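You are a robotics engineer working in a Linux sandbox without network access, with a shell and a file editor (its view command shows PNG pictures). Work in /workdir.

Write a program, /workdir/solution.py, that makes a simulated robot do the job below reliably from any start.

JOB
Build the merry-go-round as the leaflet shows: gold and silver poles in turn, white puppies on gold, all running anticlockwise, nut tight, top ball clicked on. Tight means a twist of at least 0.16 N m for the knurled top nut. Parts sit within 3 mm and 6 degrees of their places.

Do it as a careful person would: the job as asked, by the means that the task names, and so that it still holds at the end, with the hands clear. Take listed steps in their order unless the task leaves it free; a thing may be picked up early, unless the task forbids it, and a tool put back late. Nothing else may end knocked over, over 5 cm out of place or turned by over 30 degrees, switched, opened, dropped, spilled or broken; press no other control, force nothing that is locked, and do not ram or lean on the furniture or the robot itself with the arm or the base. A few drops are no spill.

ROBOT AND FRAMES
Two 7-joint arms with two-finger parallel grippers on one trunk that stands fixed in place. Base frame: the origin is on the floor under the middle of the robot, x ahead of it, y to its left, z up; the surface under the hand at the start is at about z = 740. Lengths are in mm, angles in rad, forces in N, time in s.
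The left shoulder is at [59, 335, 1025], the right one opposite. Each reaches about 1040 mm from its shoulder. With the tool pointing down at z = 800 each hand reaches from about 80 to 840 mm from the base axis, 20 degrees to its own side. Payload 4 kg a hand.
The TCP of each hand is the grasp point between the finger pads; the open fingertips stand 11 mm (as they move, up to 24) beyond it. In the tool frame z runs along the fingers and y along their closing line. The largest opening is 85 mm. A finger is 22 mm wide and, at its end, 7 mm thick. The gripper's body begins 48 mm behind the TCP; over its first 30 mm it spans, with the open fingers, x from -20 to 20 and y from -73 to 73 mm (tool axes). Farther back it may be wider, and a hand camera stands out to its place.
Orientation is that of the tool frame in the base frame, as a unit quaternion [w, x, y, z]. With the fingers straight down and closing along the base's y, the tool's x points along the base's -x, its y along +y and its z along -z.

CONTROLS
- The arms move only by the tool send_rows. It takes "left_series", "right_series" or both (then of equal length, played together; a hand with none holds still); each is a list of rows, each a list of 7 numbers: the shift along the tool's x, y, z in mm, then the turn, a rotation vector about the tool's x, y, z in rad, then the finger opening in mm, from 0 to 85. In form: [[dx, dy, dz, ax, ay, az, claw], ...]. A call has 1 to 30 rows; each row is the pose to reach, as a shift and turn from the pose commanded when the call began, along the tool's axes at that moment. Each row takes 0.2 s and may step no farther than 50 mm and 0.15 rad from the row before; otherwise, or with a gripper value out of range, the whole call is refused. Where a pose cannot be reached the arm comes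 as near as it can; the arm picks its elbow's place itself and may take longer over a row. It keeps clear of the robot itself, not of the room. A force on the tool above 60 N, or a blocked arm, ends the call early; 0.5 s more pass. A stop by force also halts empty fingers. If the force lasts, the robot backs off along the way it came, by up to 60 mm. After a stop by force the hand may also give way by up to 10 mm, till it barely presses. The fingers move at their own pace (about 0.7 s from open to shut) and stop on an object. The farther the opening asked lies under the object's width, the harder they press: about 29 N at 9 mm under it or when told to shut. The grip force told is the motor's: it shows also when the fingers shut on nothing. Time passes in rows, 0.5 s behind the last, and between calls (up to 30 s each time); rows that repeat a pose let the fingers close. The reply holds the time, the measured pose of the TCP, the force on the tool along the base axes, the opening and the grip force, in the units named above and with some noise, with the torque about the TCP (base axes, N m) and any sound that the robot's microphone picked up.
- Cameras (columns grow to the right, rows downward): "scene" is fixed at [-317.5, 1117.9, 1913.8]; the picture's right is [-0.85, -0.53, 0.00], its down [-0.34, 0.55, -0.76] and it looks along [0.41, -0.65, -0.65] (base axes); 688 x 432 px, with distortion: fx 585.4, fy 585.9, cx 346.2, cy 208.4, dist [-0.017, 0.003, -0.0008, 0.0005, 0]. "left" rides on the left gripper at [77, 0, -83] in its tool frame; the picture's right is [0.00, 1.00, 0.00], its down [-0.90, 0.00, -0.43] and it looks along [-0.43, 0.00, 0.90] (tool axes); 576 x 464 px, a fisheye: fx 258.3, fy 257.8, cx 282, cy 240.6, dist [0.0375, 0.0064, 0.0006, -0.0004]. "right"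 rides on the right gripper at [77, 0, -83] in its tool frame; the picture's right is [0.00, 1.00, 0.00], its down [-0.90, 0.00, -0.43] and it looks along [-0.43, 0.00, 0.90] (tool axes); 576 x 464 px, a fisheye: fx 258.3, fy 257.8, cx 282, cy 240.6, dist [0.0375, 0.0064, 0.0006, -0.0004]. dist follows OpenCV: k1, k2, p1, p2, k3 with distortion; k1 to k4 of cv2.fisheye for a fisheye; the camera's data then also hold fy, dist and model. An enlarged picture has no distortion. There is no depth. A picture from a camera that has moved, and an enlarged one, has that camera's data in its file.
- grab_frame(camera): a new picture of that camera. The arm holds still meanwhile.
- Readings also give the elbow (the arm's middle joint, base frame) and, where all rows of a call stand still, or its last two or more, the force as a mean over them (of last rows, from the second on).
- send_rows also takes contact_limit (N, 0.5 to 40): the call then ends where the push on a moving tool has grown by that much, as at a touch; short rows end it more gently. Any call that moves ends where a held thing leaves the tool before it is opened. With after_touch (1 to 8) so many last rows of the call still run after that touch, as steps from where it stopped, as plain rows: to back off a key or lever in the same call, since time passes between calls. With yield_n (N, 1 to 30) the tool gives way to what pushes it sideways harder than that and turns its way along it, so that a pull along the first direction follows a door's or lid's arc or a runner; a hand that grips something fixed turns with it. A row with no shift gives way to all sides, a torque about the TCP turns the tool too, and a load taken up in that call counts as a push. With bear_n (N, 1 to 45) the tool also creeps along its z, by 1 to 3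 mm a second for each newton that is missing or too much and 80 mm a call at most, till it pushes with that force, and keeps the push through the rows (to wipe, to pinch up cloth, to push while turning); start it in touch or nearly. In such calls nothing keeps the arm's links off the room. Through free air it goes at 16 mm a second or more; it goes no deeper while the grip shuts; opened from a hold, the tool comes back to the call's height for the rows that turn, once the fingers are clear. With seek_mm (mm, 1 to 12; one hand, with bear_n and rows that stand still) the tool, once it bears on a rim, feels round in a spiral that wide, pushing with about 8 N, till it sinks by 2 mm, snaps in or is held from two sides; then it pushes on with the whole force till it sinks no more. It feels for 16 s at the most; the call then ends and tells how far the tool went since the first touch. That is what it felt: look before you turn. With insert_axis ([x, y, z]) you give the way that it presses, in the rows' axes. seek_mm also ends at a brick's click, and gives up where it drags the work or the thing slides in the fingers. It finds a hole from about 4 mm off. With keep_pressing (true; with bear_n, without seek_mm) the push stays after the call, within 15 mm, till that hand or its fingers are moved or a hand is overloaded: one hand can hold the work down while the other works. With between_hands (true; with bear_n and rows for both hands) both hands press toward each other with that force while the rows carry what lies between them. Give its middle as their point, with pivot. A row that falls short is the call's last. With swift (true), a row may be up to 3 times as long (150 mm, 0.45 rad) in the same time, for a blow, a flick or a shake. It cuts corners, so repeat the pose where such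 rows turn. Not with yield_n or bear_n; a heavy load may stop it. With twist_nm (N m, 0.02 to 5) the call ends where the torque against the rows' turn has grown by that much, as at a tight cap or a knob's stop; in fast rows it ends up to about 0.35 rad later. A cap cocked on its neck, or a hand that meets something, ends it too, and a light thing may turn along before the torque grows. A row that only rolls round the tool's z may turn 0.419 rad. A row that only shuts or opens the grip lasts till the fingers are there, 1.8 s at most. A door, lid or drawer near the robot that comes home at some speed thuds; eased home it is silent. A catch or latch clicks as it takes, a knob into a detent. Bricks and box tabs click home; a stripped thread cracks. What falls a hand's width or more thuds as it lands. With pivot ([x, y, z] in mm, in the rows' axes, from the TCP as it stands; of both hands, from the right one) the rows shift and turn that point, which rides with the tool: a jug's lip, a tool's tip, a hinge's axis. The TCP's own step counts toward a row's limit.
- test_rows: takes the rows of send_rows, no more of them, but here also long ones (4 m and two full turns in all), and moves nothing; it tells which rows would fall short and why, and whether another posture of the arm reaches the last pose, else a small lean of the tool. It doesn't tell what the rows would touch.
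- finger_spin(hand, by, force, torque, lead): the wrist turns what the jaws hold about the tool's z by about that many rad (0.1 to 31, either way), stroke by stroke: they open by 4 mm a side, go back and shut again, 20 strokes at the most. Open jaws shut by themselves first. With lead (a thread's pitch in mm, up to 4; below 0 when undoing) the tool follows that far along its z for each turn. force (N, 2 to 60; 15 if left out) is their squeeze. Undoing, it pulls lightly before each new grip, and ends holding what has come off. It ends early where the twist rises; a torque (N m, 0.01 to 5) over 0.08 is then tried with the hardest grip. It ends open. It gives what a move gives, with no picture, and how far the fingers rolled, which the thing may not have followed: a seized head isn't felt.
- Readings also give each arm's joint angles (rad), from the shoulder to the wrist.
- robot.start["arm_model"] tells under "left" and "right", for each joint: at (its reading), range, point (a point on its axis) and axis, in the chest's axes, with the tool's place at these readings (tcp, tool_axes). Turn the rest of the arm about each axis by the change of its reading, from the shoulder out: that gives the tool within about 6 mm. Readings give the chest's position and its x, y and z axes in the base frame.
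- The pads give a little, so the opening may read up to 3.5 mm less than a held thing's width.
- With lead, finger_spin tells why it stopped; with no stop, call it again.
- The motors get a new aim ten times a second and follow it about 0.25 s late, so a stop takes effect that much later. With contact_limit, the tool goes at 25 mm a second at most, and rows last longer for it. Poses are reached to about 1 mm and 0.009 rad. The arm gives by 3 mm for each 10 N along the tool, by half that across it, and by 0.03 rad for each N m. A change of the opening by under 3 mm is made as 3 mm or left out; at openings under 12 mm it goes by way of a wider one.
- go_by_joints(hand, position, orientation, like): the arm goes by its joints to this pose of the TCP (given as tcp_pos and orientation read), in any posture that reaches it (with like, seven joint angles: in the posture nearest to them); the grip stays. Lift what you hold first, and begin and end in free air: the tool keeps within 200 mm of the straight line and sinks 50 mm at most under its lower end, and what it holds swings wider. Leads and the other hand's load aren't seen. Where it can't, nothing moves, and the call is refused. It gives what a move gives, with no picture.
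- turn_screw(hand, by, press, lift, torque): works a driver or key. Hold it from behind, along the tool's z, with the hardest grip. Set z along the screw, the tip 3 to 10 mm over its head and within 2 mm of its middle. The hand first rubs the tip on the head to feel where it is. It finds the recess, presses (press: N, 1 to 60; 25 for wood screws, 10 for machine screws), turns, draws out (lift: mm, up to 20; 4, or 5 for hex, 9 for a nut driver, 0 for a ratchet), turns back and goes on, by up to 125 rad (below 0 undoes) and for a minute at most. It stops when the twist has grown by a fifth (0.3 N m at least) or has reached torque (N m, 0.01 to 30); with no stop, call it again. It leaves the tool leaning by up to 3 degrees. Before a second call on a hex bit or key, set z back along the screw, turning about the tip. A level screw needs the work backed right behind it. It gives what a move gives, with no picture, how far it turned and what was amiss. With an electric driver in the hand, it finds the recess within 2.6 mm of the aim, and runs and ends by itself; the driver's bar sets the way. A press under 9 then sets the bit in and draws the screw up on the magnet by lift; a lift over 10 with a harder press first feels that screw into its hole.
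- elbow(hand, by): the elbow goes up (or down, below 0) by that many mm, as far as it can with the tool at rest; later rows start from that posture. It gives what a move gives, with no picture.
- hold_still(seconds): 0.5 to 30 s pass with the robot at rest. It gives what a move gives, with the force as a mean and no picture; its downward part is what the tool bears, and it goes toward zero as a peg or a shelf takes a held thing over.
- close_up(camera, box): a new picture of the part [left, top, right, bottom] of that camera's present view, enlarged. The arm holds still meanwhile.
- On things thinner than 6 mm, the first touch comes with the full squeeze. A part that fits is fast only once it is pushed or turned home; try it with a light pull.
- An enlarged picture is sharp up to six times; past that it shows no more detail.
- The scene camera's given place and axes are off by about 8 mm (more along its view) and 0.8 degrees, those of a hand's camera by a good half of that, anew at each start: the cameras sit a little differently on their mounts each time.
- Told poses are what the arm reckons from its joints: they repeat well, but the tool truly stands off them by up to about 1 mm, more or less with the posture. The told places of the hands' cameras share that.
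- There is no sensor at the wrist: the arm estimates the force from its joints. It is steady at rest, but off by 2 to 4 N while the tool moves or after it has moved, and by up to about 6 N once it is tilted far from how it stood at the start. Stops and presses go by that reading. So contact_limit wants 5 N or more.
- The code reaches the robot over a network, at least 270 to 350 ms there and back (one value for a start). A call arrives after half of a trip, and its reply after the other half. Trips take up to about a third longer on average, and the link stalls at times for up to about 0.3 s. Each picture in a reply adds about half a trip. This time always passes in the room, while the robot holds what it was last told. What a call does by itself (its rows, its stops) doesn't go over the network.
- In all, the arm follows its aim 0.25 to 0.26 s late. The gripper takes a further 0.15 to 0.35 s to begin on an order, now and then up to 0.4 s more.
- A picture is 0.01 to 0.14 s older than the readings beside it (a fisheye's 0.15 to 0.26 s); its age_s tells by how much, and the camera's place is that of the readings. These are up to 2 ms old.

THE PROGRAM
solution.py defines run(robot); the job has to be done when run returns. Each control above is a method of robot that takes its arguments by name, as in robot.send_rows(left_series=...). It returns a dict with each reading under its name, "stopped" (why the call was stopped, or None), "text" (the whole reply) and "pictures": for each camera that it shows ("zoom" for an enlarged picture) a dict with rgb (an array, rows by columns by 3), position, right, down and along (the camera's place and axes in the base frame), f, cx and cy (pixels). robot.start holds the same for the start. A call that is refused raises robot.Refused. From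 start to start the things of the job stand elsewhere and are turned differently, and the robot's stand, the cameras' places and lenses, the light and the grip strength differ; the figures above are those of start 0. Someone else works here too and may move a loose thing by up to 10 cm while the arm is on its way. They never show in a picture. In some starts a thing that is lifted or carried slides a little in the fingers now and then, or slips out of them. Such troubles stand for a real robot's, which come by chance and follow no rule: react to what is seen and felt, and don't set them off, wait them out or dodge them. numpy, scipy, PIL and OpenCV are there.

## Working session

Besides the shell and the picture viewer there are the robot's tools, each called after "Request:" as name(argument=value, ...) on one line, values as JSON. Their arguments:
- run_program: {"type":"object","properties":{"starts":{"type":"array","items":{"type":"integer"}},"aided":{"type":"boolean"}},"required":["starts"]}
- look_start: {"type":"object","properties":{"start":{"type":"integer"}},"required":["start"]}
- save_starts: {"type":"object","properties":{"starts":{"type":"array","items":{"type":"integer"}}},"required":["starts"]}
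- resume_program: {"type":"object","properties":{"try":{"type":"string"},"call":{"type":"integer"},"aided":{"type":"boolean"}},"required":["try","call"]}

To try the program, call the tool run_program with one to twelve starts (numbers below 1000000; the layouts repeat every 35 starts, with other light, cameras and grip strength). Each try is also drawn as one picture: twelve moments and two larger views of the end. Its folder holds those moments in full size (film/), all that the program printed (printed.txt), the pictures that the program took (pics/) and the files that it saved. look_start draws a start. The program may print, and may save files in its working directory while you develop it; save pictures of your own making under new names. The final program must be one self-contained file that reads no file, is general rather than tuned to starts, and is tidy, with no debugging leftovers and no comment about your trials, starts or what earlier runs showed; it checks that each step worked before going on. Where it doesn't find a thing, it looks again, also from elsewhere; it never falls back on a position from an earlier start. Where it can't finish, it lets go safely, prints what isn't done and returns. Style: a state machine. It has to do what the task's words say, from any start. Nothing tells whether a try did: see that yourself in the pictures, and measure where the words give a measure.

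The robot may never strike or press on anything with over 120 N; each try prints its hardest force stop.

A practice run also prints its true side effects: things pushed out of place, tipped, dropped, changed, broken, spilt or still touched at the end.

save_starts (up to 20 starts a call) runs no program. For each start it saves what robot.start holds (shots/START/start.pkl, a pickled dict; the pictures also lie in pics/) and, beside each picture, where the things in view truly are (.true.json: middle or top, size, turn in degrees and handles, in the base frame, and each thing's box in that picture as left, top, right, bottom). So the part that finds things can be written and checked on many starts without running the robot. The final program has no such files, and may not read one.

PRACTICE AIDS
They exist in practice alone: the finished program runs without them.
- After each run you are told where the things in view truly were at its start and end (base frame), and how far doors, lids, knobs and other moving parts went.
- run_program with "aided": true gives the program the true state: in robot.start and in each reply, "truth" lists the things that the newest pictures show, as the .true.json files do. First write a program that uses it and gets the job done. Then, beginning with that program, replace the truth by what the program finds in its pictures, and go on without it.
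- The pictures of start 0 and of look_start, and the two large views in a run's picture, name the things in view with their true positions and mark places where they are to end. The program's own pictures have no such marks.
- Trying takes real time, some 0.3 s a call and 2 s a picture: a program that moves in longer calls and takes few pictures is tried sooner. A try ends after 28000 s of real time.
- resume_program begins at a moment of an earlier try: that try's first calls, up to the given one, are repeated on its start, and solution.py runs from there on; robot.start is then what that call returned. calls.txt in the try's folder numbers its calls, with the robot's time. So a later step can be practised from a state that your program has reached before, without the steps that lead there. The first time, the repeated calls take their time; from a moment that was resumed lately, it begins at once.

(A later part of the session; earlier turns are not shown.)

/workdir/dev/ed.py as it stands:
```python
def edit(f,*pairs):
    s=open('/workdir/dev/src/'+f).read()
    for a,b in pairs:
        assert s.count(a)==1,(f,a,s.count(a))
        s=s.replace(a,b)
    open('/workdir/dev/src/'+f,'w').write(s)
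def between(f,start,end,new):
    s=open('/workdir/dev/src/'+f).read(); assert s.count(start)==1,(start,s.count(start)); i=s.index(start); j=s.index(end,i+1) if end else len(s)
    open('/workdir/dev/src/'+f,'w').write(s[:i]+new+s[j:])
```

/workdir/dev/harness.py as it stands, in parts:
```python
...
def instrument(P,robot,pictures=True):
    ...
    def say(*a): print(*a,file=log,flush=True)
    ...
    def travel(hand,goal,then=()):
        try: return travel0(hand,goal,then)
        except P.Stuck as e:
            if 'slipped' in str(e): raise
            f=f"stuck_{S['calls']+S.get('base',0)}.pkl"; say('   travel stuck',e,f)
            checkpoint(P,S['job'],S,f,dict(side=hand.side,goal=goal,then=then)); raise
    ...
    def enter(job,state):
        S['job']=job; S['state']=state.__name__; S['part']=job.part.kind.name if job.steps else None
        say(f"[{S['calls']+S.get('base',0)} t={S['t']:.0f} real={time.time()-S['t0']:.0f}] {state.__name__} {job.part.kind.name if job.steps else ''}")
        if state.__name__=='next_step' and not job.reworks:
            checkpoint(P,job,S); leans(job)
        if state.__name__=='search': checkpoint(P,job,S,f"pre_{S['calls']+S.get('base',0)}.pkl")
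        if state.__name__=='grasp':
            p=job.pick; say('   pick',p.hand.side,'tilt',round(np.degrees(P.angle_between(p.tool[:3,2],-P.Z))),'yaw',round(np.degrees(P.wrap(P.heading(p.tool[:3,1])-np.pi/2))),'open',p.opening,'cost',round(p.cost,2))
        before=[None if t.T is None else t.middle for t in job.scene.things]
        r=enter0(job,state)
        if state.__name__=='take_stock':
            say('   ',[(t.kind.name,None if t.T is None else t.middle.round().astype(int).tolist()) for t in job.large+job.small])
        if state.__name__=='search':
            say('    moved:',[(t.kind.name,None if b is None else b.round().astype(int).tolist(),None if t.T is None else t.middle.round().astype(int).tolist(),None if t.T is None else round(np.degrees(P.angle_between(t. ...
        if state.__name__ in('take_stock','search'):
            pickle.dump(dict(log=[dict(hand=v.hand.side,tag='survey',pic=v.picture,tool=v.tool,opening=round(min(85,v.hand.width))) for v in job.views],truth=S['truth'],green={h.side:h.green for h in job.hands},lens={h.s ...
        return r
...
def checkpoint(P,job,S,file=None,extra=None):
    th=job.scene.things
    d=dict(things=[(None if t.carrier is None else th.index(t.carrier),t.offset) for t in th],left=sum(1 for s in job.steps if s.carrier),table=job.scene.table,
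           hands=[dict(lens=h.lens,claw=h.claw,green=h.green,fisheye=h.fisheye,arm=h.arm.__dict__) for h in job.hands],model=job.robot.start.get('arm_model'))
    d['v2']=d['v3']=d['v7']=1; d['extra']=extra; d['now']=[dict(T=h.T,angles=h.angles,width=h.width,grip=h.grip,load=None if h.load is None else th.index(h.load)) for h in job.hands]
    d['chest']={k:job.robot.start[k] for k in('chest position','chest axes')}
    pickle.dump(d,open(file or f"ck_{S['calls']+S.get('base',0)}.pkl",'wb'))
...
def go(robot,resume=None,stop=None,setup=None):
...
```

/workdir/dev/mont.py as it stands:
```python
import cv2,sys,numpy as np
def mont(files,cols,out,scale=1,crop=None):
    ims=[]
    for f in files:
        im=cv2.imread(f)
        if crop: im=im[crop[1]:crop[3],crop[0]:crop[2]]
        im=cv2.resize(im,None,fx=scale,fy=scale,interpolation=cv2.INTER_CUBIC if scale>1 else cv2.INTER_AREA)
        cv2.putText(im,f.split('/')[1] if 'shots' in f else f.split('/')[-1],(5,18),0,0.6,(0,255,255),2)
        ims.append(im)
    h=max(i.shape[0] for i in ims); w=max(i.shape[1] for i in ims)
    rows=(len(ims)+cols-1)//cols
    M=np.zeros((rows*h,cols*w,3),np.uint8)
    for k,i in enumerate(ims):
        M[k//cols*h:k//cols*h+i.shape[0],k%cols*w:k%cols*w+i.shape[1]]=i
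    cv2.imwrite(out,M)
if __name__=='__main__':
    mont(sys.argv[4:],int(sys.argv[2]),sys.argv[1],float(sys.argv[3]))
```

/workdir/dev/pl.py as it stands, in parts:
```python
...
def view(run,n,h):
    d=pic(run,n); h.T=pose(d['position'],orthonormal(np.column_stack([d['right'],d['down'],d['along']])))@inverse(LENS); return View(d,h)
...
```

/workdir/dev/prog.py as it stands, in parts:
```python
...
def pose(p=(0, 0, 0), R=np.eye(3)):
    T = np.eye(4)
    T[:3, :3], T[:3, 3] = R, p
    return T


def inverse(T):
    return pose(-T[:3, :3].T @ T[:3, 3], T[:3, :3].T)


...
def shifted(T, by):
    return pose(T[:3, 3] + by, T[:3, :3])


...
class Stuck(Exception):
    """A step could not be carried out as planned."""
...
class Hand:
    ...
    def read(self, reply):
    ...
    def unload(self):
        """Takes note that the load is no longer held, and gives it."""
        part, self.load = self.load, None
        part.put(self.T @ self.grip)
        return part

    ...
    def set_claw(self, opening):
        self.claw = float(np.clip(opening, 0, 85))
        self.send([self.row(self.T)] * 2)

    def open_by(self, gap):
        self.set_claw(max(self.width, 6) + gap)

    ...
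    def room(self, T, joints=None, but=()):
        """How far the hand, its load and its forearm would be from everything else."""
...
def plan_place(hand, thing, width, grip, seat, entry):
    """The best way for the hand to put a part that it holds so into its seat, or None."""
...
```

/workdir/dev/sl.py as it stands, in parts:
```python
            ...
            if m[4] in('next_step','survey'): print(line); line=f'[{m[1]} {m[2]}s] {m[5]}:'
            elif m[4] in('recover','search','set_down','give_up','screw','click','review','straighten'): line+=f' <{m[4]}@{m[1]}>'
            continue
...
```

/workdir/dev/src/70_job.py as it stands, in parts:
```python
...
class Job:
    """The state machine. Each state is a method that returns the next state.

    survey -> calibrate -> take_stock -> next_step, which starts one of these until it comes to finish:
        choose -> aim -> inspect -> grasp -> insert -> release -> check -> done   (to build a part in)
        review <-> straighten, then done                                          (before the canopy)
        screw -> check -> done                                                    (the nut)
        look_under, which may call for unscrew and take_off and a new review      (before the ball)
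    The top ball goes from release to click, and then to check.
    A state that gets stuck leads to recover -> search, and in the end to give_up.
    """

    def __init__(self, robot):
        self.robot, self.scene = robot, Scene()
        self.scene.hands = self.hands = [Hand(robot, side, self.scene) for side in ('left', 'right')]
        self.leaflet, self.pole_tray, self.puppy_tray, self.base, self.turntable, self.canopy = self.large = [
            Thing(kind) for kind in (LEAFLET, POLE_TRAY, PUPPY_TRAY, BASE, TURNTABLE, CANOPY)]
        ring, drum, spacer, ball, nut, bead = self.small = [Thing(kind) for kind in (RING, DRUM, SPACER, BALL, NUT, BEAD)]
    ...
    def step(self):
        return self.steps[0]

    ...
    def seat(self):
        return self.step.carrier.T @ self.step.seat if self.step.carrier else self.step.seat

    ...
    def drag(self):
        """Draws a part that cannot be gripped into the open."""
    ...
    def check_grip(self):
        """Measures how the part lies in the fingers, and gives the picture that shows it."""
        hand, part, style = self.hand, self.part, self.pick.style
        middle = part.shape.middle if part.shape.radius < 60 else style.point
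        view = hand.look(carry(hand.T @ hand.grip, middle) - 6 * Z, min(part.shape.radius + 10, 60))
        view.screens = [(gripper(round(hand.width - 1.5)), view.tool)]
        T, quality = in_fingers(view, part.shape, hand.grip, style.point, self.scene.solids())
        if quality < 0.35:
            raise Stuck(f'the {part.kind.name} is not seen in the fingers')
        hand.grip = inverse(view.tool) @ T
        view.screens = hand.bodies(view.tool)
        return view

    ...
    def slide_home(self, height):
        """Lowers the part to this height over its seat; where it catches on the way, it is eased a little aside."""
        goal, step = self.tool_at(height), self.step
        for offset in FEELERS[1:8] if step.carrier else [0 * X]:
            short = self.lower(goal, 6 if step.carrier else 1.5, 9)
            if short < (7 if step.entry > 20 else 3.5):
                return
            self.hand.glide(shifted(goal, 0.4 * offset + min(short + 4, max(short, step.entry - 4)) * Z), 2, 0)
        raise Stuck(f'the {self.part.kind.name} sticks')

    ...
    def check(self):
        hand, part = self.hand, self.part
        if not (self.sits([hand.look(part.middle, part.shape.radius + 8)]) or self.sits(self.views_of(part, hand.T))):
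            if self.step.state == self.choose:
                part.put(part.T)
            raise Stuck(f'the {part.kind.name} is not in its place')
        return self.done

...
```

```bash
cd /workdir/dev; python3 - <<'E'
from ed import *
edit('70_job.py',
("""        if quality < 0.35:
            raise Stuck(f'the {part.kind.name} is not seen in the fingers')
        hand.grip = inverse(view.tool) @ T
""","""        if quality > 0.35:
            hand.grip = inverse(view.tool) @ T
        elif self.step.carrier:
            raise Stuck(f'the {part.kind.name} is not seen in the fingers')
"""),
("if short < (7 if step.entry > 20 else 3.5):","if short < (15 if not step.carrier else 7 if step.entry > 20 else 3.5):"),
("""    The top ball goes from release to click, and then to check.
""","""    The top ball goes from release to click, and then to check. A part that is hemmed in goes from choose to drag.
"""))
E
python3 build.py
cat >> harness.py <<'E'

def dropper(seed,prob,times=1,only=None):
    """test tool: lets parts fall on their way, to practise the recovery"""
    def setup(P,job):
        from collections import Counter
        dice=np.random.default_rng(seed); count=Counter(); insert0=P.Job.insert
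        def insert(job):
            hand,part=job.hand,job.part
            p=prob(part) if callable(prob) else prob
            if job.step.carrier and count[id(part)]<times:
                count[id(part)]+=1
                if dice.random()<p:
                    place=P.plan_place(hand,part,job.pick.style.width,hand.grip,job.seat,job.step.entry)
                    if place:
                        goal=P.shifted(place.seat@P.inverse(hand.grip),(job.step.entry+P.HOVER)*P.Z); share=dice.uniform(0,1)
                        T=P.pose(P.between(hand.T,goal,share)[:3,3],(hand.T if share<0.5 else goal)[:3,:3])
                        while hand.room(T)<24 and T[2,3]<1100: T=P.shifted(T,10*P.Z)
                        try: hand.travel(T)
                        except P.Stuck as e:
                            if 'slipped' in str(e): raise
                        P.say('  !! FORCED DROP',part.kind.name,'share',round(share,2),'at',hand.T[:3,3].round())
                        hand.unload(); hand.open_by(12); hand.set_claw(0); hand.lost=True
                        raise P.Stuck(f'the {part.kind.name} slipped out of the fingers (forced)')
            return insert0(job)
        insert.__name__='insert'; P.Job.insert=insert
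    return setup
E
python3 - <<'E'
s=open('/workdir/dev/harness.py').read()
s=s.replace("""        if state.__name__=='search': checkpoint(""","""        if state.__name__ in('drag','give_up'): checkpoint(P,job,S,f"{state.__name__}_{S['calls']+S.get('base',0)}.pkl")
        if state.__name__=='search': checkpoint(""")
open('/workdir/dev/harness.py','w').write(s)
s=open('/workdir/dev/sl.py').read()
s=s.replace("'review','straighten')","'review','straighten','drag')")
open('/workdir/dev/sl.py','w').write(s)
E
cat > ../solution.py <<'E'
import sys; sys.path.insert(0,'/workdir/dev')
import harness
def run(robot):
    harness.go(robot,setup=harness.dropper(int(abs(robot.start['left_tcp_pos'][0])*10),0.55))
E
```

```text
(no output)
```

Request:
run_program(starts=[77,79,80,12], aided=true)

```text
start 77: the program ran to its end; ended at 1341 s after 575 calls; force stops 0; side effects: none; picture: runs/043_start77/film.png
truly, at the start (base frame, mm): round red base middle [596.0, 51.0, 847.0], turned -168.0 degrees; white bearing ring middle [419.0, -204.0, 762.0], turned -90.0 degrees; teal turntable middle [593.0, 310.0, 772.0], turned -90.0 degrees; gold pole middle [473.0, -95.0, 806.0], turned -90.0 degrees; white wooden puppy middle [467.0, 387.0, 777.0], turned -90.0 degrees; silver pole middle [473.0, -133.0, 806.0], turned -90.0 degrees; brown wooden puppy middle [467.0, 309.0, 777.0], turned -90.0 degrees; gold pole middle [473.0, -209.0, 806.0], turned -90.0 degrees; white wooden puppy middle [467.0, 231.0, 777.0], turned -90.0 degrees; silver pole middle [473.0, -171.0, 806.0], turned -90.0 degrees; brown wooden puppy middle [415.0, 387.0, 777.0], turned -90.0 degrees; gold pole middle [473.0, -247.0, 806.0], turned -90.0 degrees; white wooden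 puppy middle [415.0, 309.0, 777.0], turned -90.0 degrees; silver pole middle [473.0, -285.0, 806.0], turned -90.0 degrees; brown wooden puppy middle [415.0, 231.0, 777.0], turned -90.0 degrees; striped drum middle [419.0, -102.0, 780.0], turned -90.0 degrees
truly, at the end (base frame, mm): round red base middle [596.0, 51.0, 847.0], turned -168.0 degrees; white bearing ring middle [596.0, 51.0, 768.0], turned 174.0 degrees; teal turntable middle [600.0, 197.0, 771.0], turned 104.0 degrees; gold pole middle [473.0, -95.0, 806.0], turned -90.0 degrees; white wooden puppy middle [467.0, 387.0, 777.0], turned -90.0 degrees; silver pole middle [473.0, -133.0, 806.0], turned -90.0 degrees; brown wooden puppy middle [467.0, 309.0, 777.0], turned -90.0 degrees; gold pole middle [473.0, -209.0, 806.0], turned -90.0 degrees; white wooden puppy middle [467.0, 231.0, 777.0], turned -90.0 degrees; silver pole middle [473.0, -171.0, 806.0], turned -90.0 degrees; brown wooden puppy middle [415.0, 387.0, 777.0], turned -90.0 degrees; gold pole middle [473.0, -247.0, 806.0], turned -90.0 degrees; white wooden puppy middle [415.0, 309.0, 777.0], turned -90.0 degrees; silver pole middle [473.0, -285.0, 806.0], turned -90.0 degrees; brown wooden puppy middle [415.0, 231.0, 777.0], turned -90.0 degrees; striped drum middle [419.0, -102.0, 780.0], turned -90.0 degrees
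grasp: the bearing ring slipped out of the fingers
insert: the bearing ring slipped out of the fingers (forced)
grasp: the turntable slipped out of the fingers
insert: the turntable slipped out of the fingers (forced)
inspect: the turntable is not where it was
inspect: the turntable is not where it was
inspect: the turntable is not where it was
inspect: the turntable is not where it was
inspect: the turntable is not where it was
inspect: the turntable is not where it was
inspect: the turntable is not where it was
Not done: turntable (choose), drum (choose), spacer (choose), gold pole (choose), silver pole (choose), gold pole (choose), silver pole (choose), gold pole (choose), silver pole (choose), white puppy (choose), white puppy (choose), white puppy (choose), brown puppy (choose), brown puppy (choose), brown puppy (choose), turntable (review), canopy (choose), bead (choose), nut (choose), nut (screw), turntable (look_under), top ball (choose)
left 22 t 1340.6 real 1672

start 79: the program ran to its end; ended at 1359 s after 550 calls; force stops 0; side effects: none; picture: runs/043_start79/film.png
truly, at the start (base frame, mm): round red base middle [426.0, -61.0, 847.0], turned -89.0 degrees; white bearing ring middle [269.0, -304.0, 762.0], turned -90.0 degrees; teal turntable middle [455.0, 225.0, 772.0], turned -82.0 degrees; gold pole middle [323.0, -195.0, 806.0], turned -90.0 degrees; white wooden puppy middle [320.0, 285.0, 777.0], turned -82.0 degrees; silver pole middle [323.0, -233.0, 806.0], turned -90.0 degrees; brown wooden puppy middle [330.0, 208.0, 777.0], turned -82.0 degrees; gold pole middle [323.0, -309.0, 806.0], turned -90.0 degrees; white wooden puppy middle [340.0, 130.0, 777.0], turned -82.0 degrees; silver pole middle [323.0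, -271.0, 806.0], turned -90.0 degrees; brown wooden puppy middle [268.0, 278.0, 777.0], turned -82.0 degrees; gold pole middle [323.0, -347.0, 806.0], turned -90.0 degrees; white wooden puppy middle [279.0, 201.0, 777.0], turned -82.0 degrees; silver pole middle [323.0, -385.0, 806.0], turned -90.0 degrees; brown wooden puppy middle [289.0, 123.0, 777.0], turned -82.0 degrees; striped drum middle [264.0, -122.0, 763.0], turned -176.0 degrees
truly, at the end (base frame, mm): round red base middle [426.0, -62.0, 847.0], turned -89.0 degrees; white bearing ring middle [426.0, -62.0, 768.0], turned 179.0 degrees; teal turntable middle [435.0, 83.0, 767.0], turned 83.0 degrees; gold pole middle [317.0, -202.0, 806.0], turned -88.0 degrees; white wooden puppy middle [320.0, 285.0, 777.0], turned -82.0 degrees; silver pole middle [318.0, -240.0, 806.0], turned -88.0 degrees; brown wooden puppy middle [330.0, 208.0, 777.0], turned -82.0 degrees; gold pole middle [321.0, -316.0, 806.0], turned -88.0 degrees; white wooden puppy middle [340.0, 130.0, 777.0], turned -82.0 degrees; silver pole middle [319.0, -278.0, 806.0], turned -88.0 degrees; brown wooden puppy middle [268.0, 278.0, 777.0], turned -82.0 degrees; gold pole middle [322.0, -354.0, 806.0], turned -88.0 degrees; white wooden puppy middle [279.0, 201.0, 777.0], turned -82.0 degrees; silver pole middle [323.0, -392.0, 806.0], turned -88.0 degrees; brown wooden puppy middle [289.0, 123.0, 777.0], turned -82.0 degrees; striped drum middle [264.0, -122.0, 763.0], turned -176.0 degrees
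insert: the bearing ring slipped out of the fingers (forced)
inspect: the bearing ring is not where it was
insert: the turntable slipped out of the fingers (forced)
inspect: the turntable is not where it was
inspect: the turntable is not where it was
inspect: the turntable is not where it was
inspect: the turntable is not where it was
inspect: the turntable is not where it was
inspect: the turntable is not where it was
inspect: the turntable is not where it was
inspect: the turntable is not where it was
Not done: turntable (choose), drum (choose), spacer (choose), gold pole (choose), silver pole (choose), gold pole (choose), silver pole (choose), gold pole (choose), silver pole (choose), white puppy (choose), white puppy (choose), white puppy (choose), brown puppy (choose), brown puppy (choose), brown puppy (choose), turntable (review), canopy (choose), bead (choose), nut (choose), nut (screw), turntable (look_under), top ball (choose)
left 22 t 1359.1 real 1745

start 80: the program ran to its end; ended at 1040 s after 414 calls; force stops 0; side effects: none; picture: runs/043_start80/film.png
truly, at the start (base frame, mm): round red base middle [581.0, -23.0, 847.0], turned -92.0 degrees; white bearing ring middle [419.0, -304.0, 762.0], turned -90.0 degrees; teal turntable middle [593.0, 210.0, 772.0], turned -90.0 degrees; gold pole middle [473.0, -195.0, 806.0], turned -90.0 degrees; white wooden puppy middle [467.0, 287.0, 777.0], turned -90.0 degrees; silver pole middle [473.0, -233.0, 806.0], turned -90.0 degrees; brown wooden puppy middle [467.0, 209.0, 777.0], turned -90.0 degrees; gold pole middle [473.0, -309.0, 806.0], turned -90.0 degrees; white wooden puppy middle [467.0, 131.0, 777.0], turned -90.0 degrees; silver pole middle [473.0, -271.0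, 806.0], turned -90.0 degrees; brown wooden puppy middle [415.0, 287.0, 777.0], turned -90.0 degrees; gold pole middle [473.0, -347.0, 806.0], turned -90.0 degrees; white wooden puppy middle [415.0, 209.0, 777.0], turned -90.0 degrees; silver pole middle [473.0, -385.0, 806.0], turned -90.0 degrees; brown wooden puppy middle [415.0, 131.0, 777.0], turned -90.0 degrees; striped drum middle [384.0, -118.0, 763.0], turned 6.0 degrees
truly, at the end (base frame, mm): round red base middle [643.0, -42.0, 847.0], turned -95.0 degrees; white bearing ring middle [643.0, -42.0, 768.0], turned -58.0 degrees; teal turntable middle [626.0, 26.0, 812.0], turned -107.0 degrees; gold pole middle [473.0, -195.0, 806.0], turned -90.0 degrees; white wooden puppy middle [467.0, 287.0, 777.0], turned -90.0 degrees; silver pole middle [473.0, -233.0, 806.0], turned -90.0 degrees; brown wooden puppy middle [467.0, 209.0, 777.0], turned -90.0 degrees; gold pole middle [473.0, -309.0, 806.0], turned -90.0 degrees; white wooden puppy middle [467.0, 131.0, 777.0], turned -90.0 degrees; silver pole middle [473.0, -271.0, 806.0], turned -90.0 degrees; brown wooden puppy middle [415.0, 287.0, 777.0], turned -90.0 degrees; gold pole middle [473.0, -347.0, 806.0], turned -90.0 degrees; white wooden puppy middle [415.0, 209.0, 777.0], turned -90.0 degrees; silver pole middle [473.0, -385.0, 806.0], turned -90.0 degrees; brown wooden puppy middle [415.0, 131.0, 777.0], turned -90.0 degrees; striped drum middle [384.0, -118.0, 763.0], turned 6.0 degrees
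aim: the base is not where it was
insert: the turntable slipped out of the fingers (forced)
inspect: the turntable is not where it was
grasp: the turntable does not lie as it was measured
grasp: the turntable does not lie as it was measured
grasp: the turntable does not lie as it was measured
grasp: the turntable does not lie as it was measured
grasp: the turntable does not lie as it was measured
grasp: the turntable does not lie as it was measured
grasp: the turntable does not lie as it was measured
Not done: turntable (choose), drum (choose), spacer (choose), gold pole (choose), silver pole (choose), gold pole (choose), silver pole (choose), gold pole (choose), silver pole (choose), white puppy (choose), white puppy (choose), white puppy (choose), brown puppy (choose), brown puppy (choose), brown puppy (choose), turntable (review), canopy (choose), bead (choose), nut (choose), nut (screw), turntable (look_under), top ball (choose)
left 23 t 1040.0 real 1284

start 12: the program ran to its end; ended at 2176 s after 907 calls; force stops 0; side effects: none; picture: runs/043_start12/film.png
truly, at the start (base frame, mm): round red base middle [458.0, 55.0, 847.0], turned -17.0 degrees; white bearing ring middle [269.0, -204.0, 762.0], turned -90.0 degrees; teal turntable middle [456.0, 316.0, 772.0], turned -86.0 degrees; gold pole middle [323.0, -95.0, 806.0], turned -90.0 degrees; white wooden puppy middle [325.0, 385.0, 777.0], turned -86.0 degrees; silver pole middle [323.0, -133.0, 806.0], turned -90.0 degrees; brown wooden puppy middle [330.0, 307.0, 777.0], turned -86.0 degrees; gold pole middle [323.0, -209.0, 806.0], turned -90.0 degrees; white wooden puppy middle [335.0, 230.0, 777.0], turned -86.0 degrees; silver pole middle [323.0, -171.0, 806.0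], turned -90.0 degrees; brown wooden puppy middle [274.0, 382.0, 777.0], turned -86.0 degrees; gold pole middle [323.0, -247.0, 806.0], turned -90.0 degrees; white wooden puppy middle [278.0, 304.0, 777.0], turned -86.0 degrees; silver pole middle [323.0, -285.0, 806.0], turned -90.0 degrees; brown wooden puppy middle [283.0, 226.0, 777.0], turned -86.0 degrees; striped drum middle [269.0, -102.0, 780.0], turned -90.0 degrees
truly, at the end (base frame, mm): round red base middle [458.0, 55.0, 847.0], turned -17.0 degrees; teal turntable middle [458.0, 55.0, 786.0], turned -92.0 degrees; gold pole middle [512.0, 21.0, 827.0], turned -122.0 degrees; silver pole middle [456.0, -9.0, 827.0], turned 178.0 degrees; gold pole middle [460.0, 119.0, 827.0], turned -2.0 degrees; white wooden puppy middle [349.0, 163.0, 766.0], turned -76.0 degrees; silver pole middle [403.0, 89.0, 827.0], turned -32.0 degrees; gold pole middle [401.0, 25.0, 827.0], turned -152.0 degrees; silver pole middle [514.0, 85.0, 827.0], turned -152.0 degrees; brown wooden puppy middle [283.0, 226.0, 777.0], turned -86.0 degrees; striped drum middle [458.0, 55.0, 822.0], turned 89.0 degrees; yellow column middle [458.0, 55.0, 860.0], turned 102.0 degrees; striped canopy middle [441.0, -172.0, 782.0], turned -90.0 degrees; teal bead middle [467.0, -305.0, 766.0], turned 6.0 degrees; knurled top nut middle [297.0, -331.0, 746.0], turned 48.0 degrees; red top ball middle [385.0, -367.0, 753.0], turned 136.0 degrees
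insert: the gold pole slipped out of the fingers (forced)
insert: the silver pole slipped out of the fingers (forced)
insert: the white puppy slipped out of the fingers (forced)
inspect: the white puppy is not where it was
inspect: the white puppy is not where it was
inspect: the white puppy is not where it was
inspect: the white puppy is not where it was
inspect: the white puppy is not where it was
inspect: the white puppy is not where it was
inspect: the white puppy is not where it was
inspect: the white puppy is not where it was
Not done: white puppy (choose), white puppy (choose), white puppy (choose), brown puppy (choose), brown puppy (choose), brown puppy (choose), turntable (review), canopy (choose), bead (choose), nut (choose), nut (screw), turntable (look_under), top ball (choose)
left 14 t 2176.0 real 2439
true twist|lean: s0:0|0 g2:0|0 s4:0|0 g6:0|0 s8:0|0 g10:0|0 reworks 0
```

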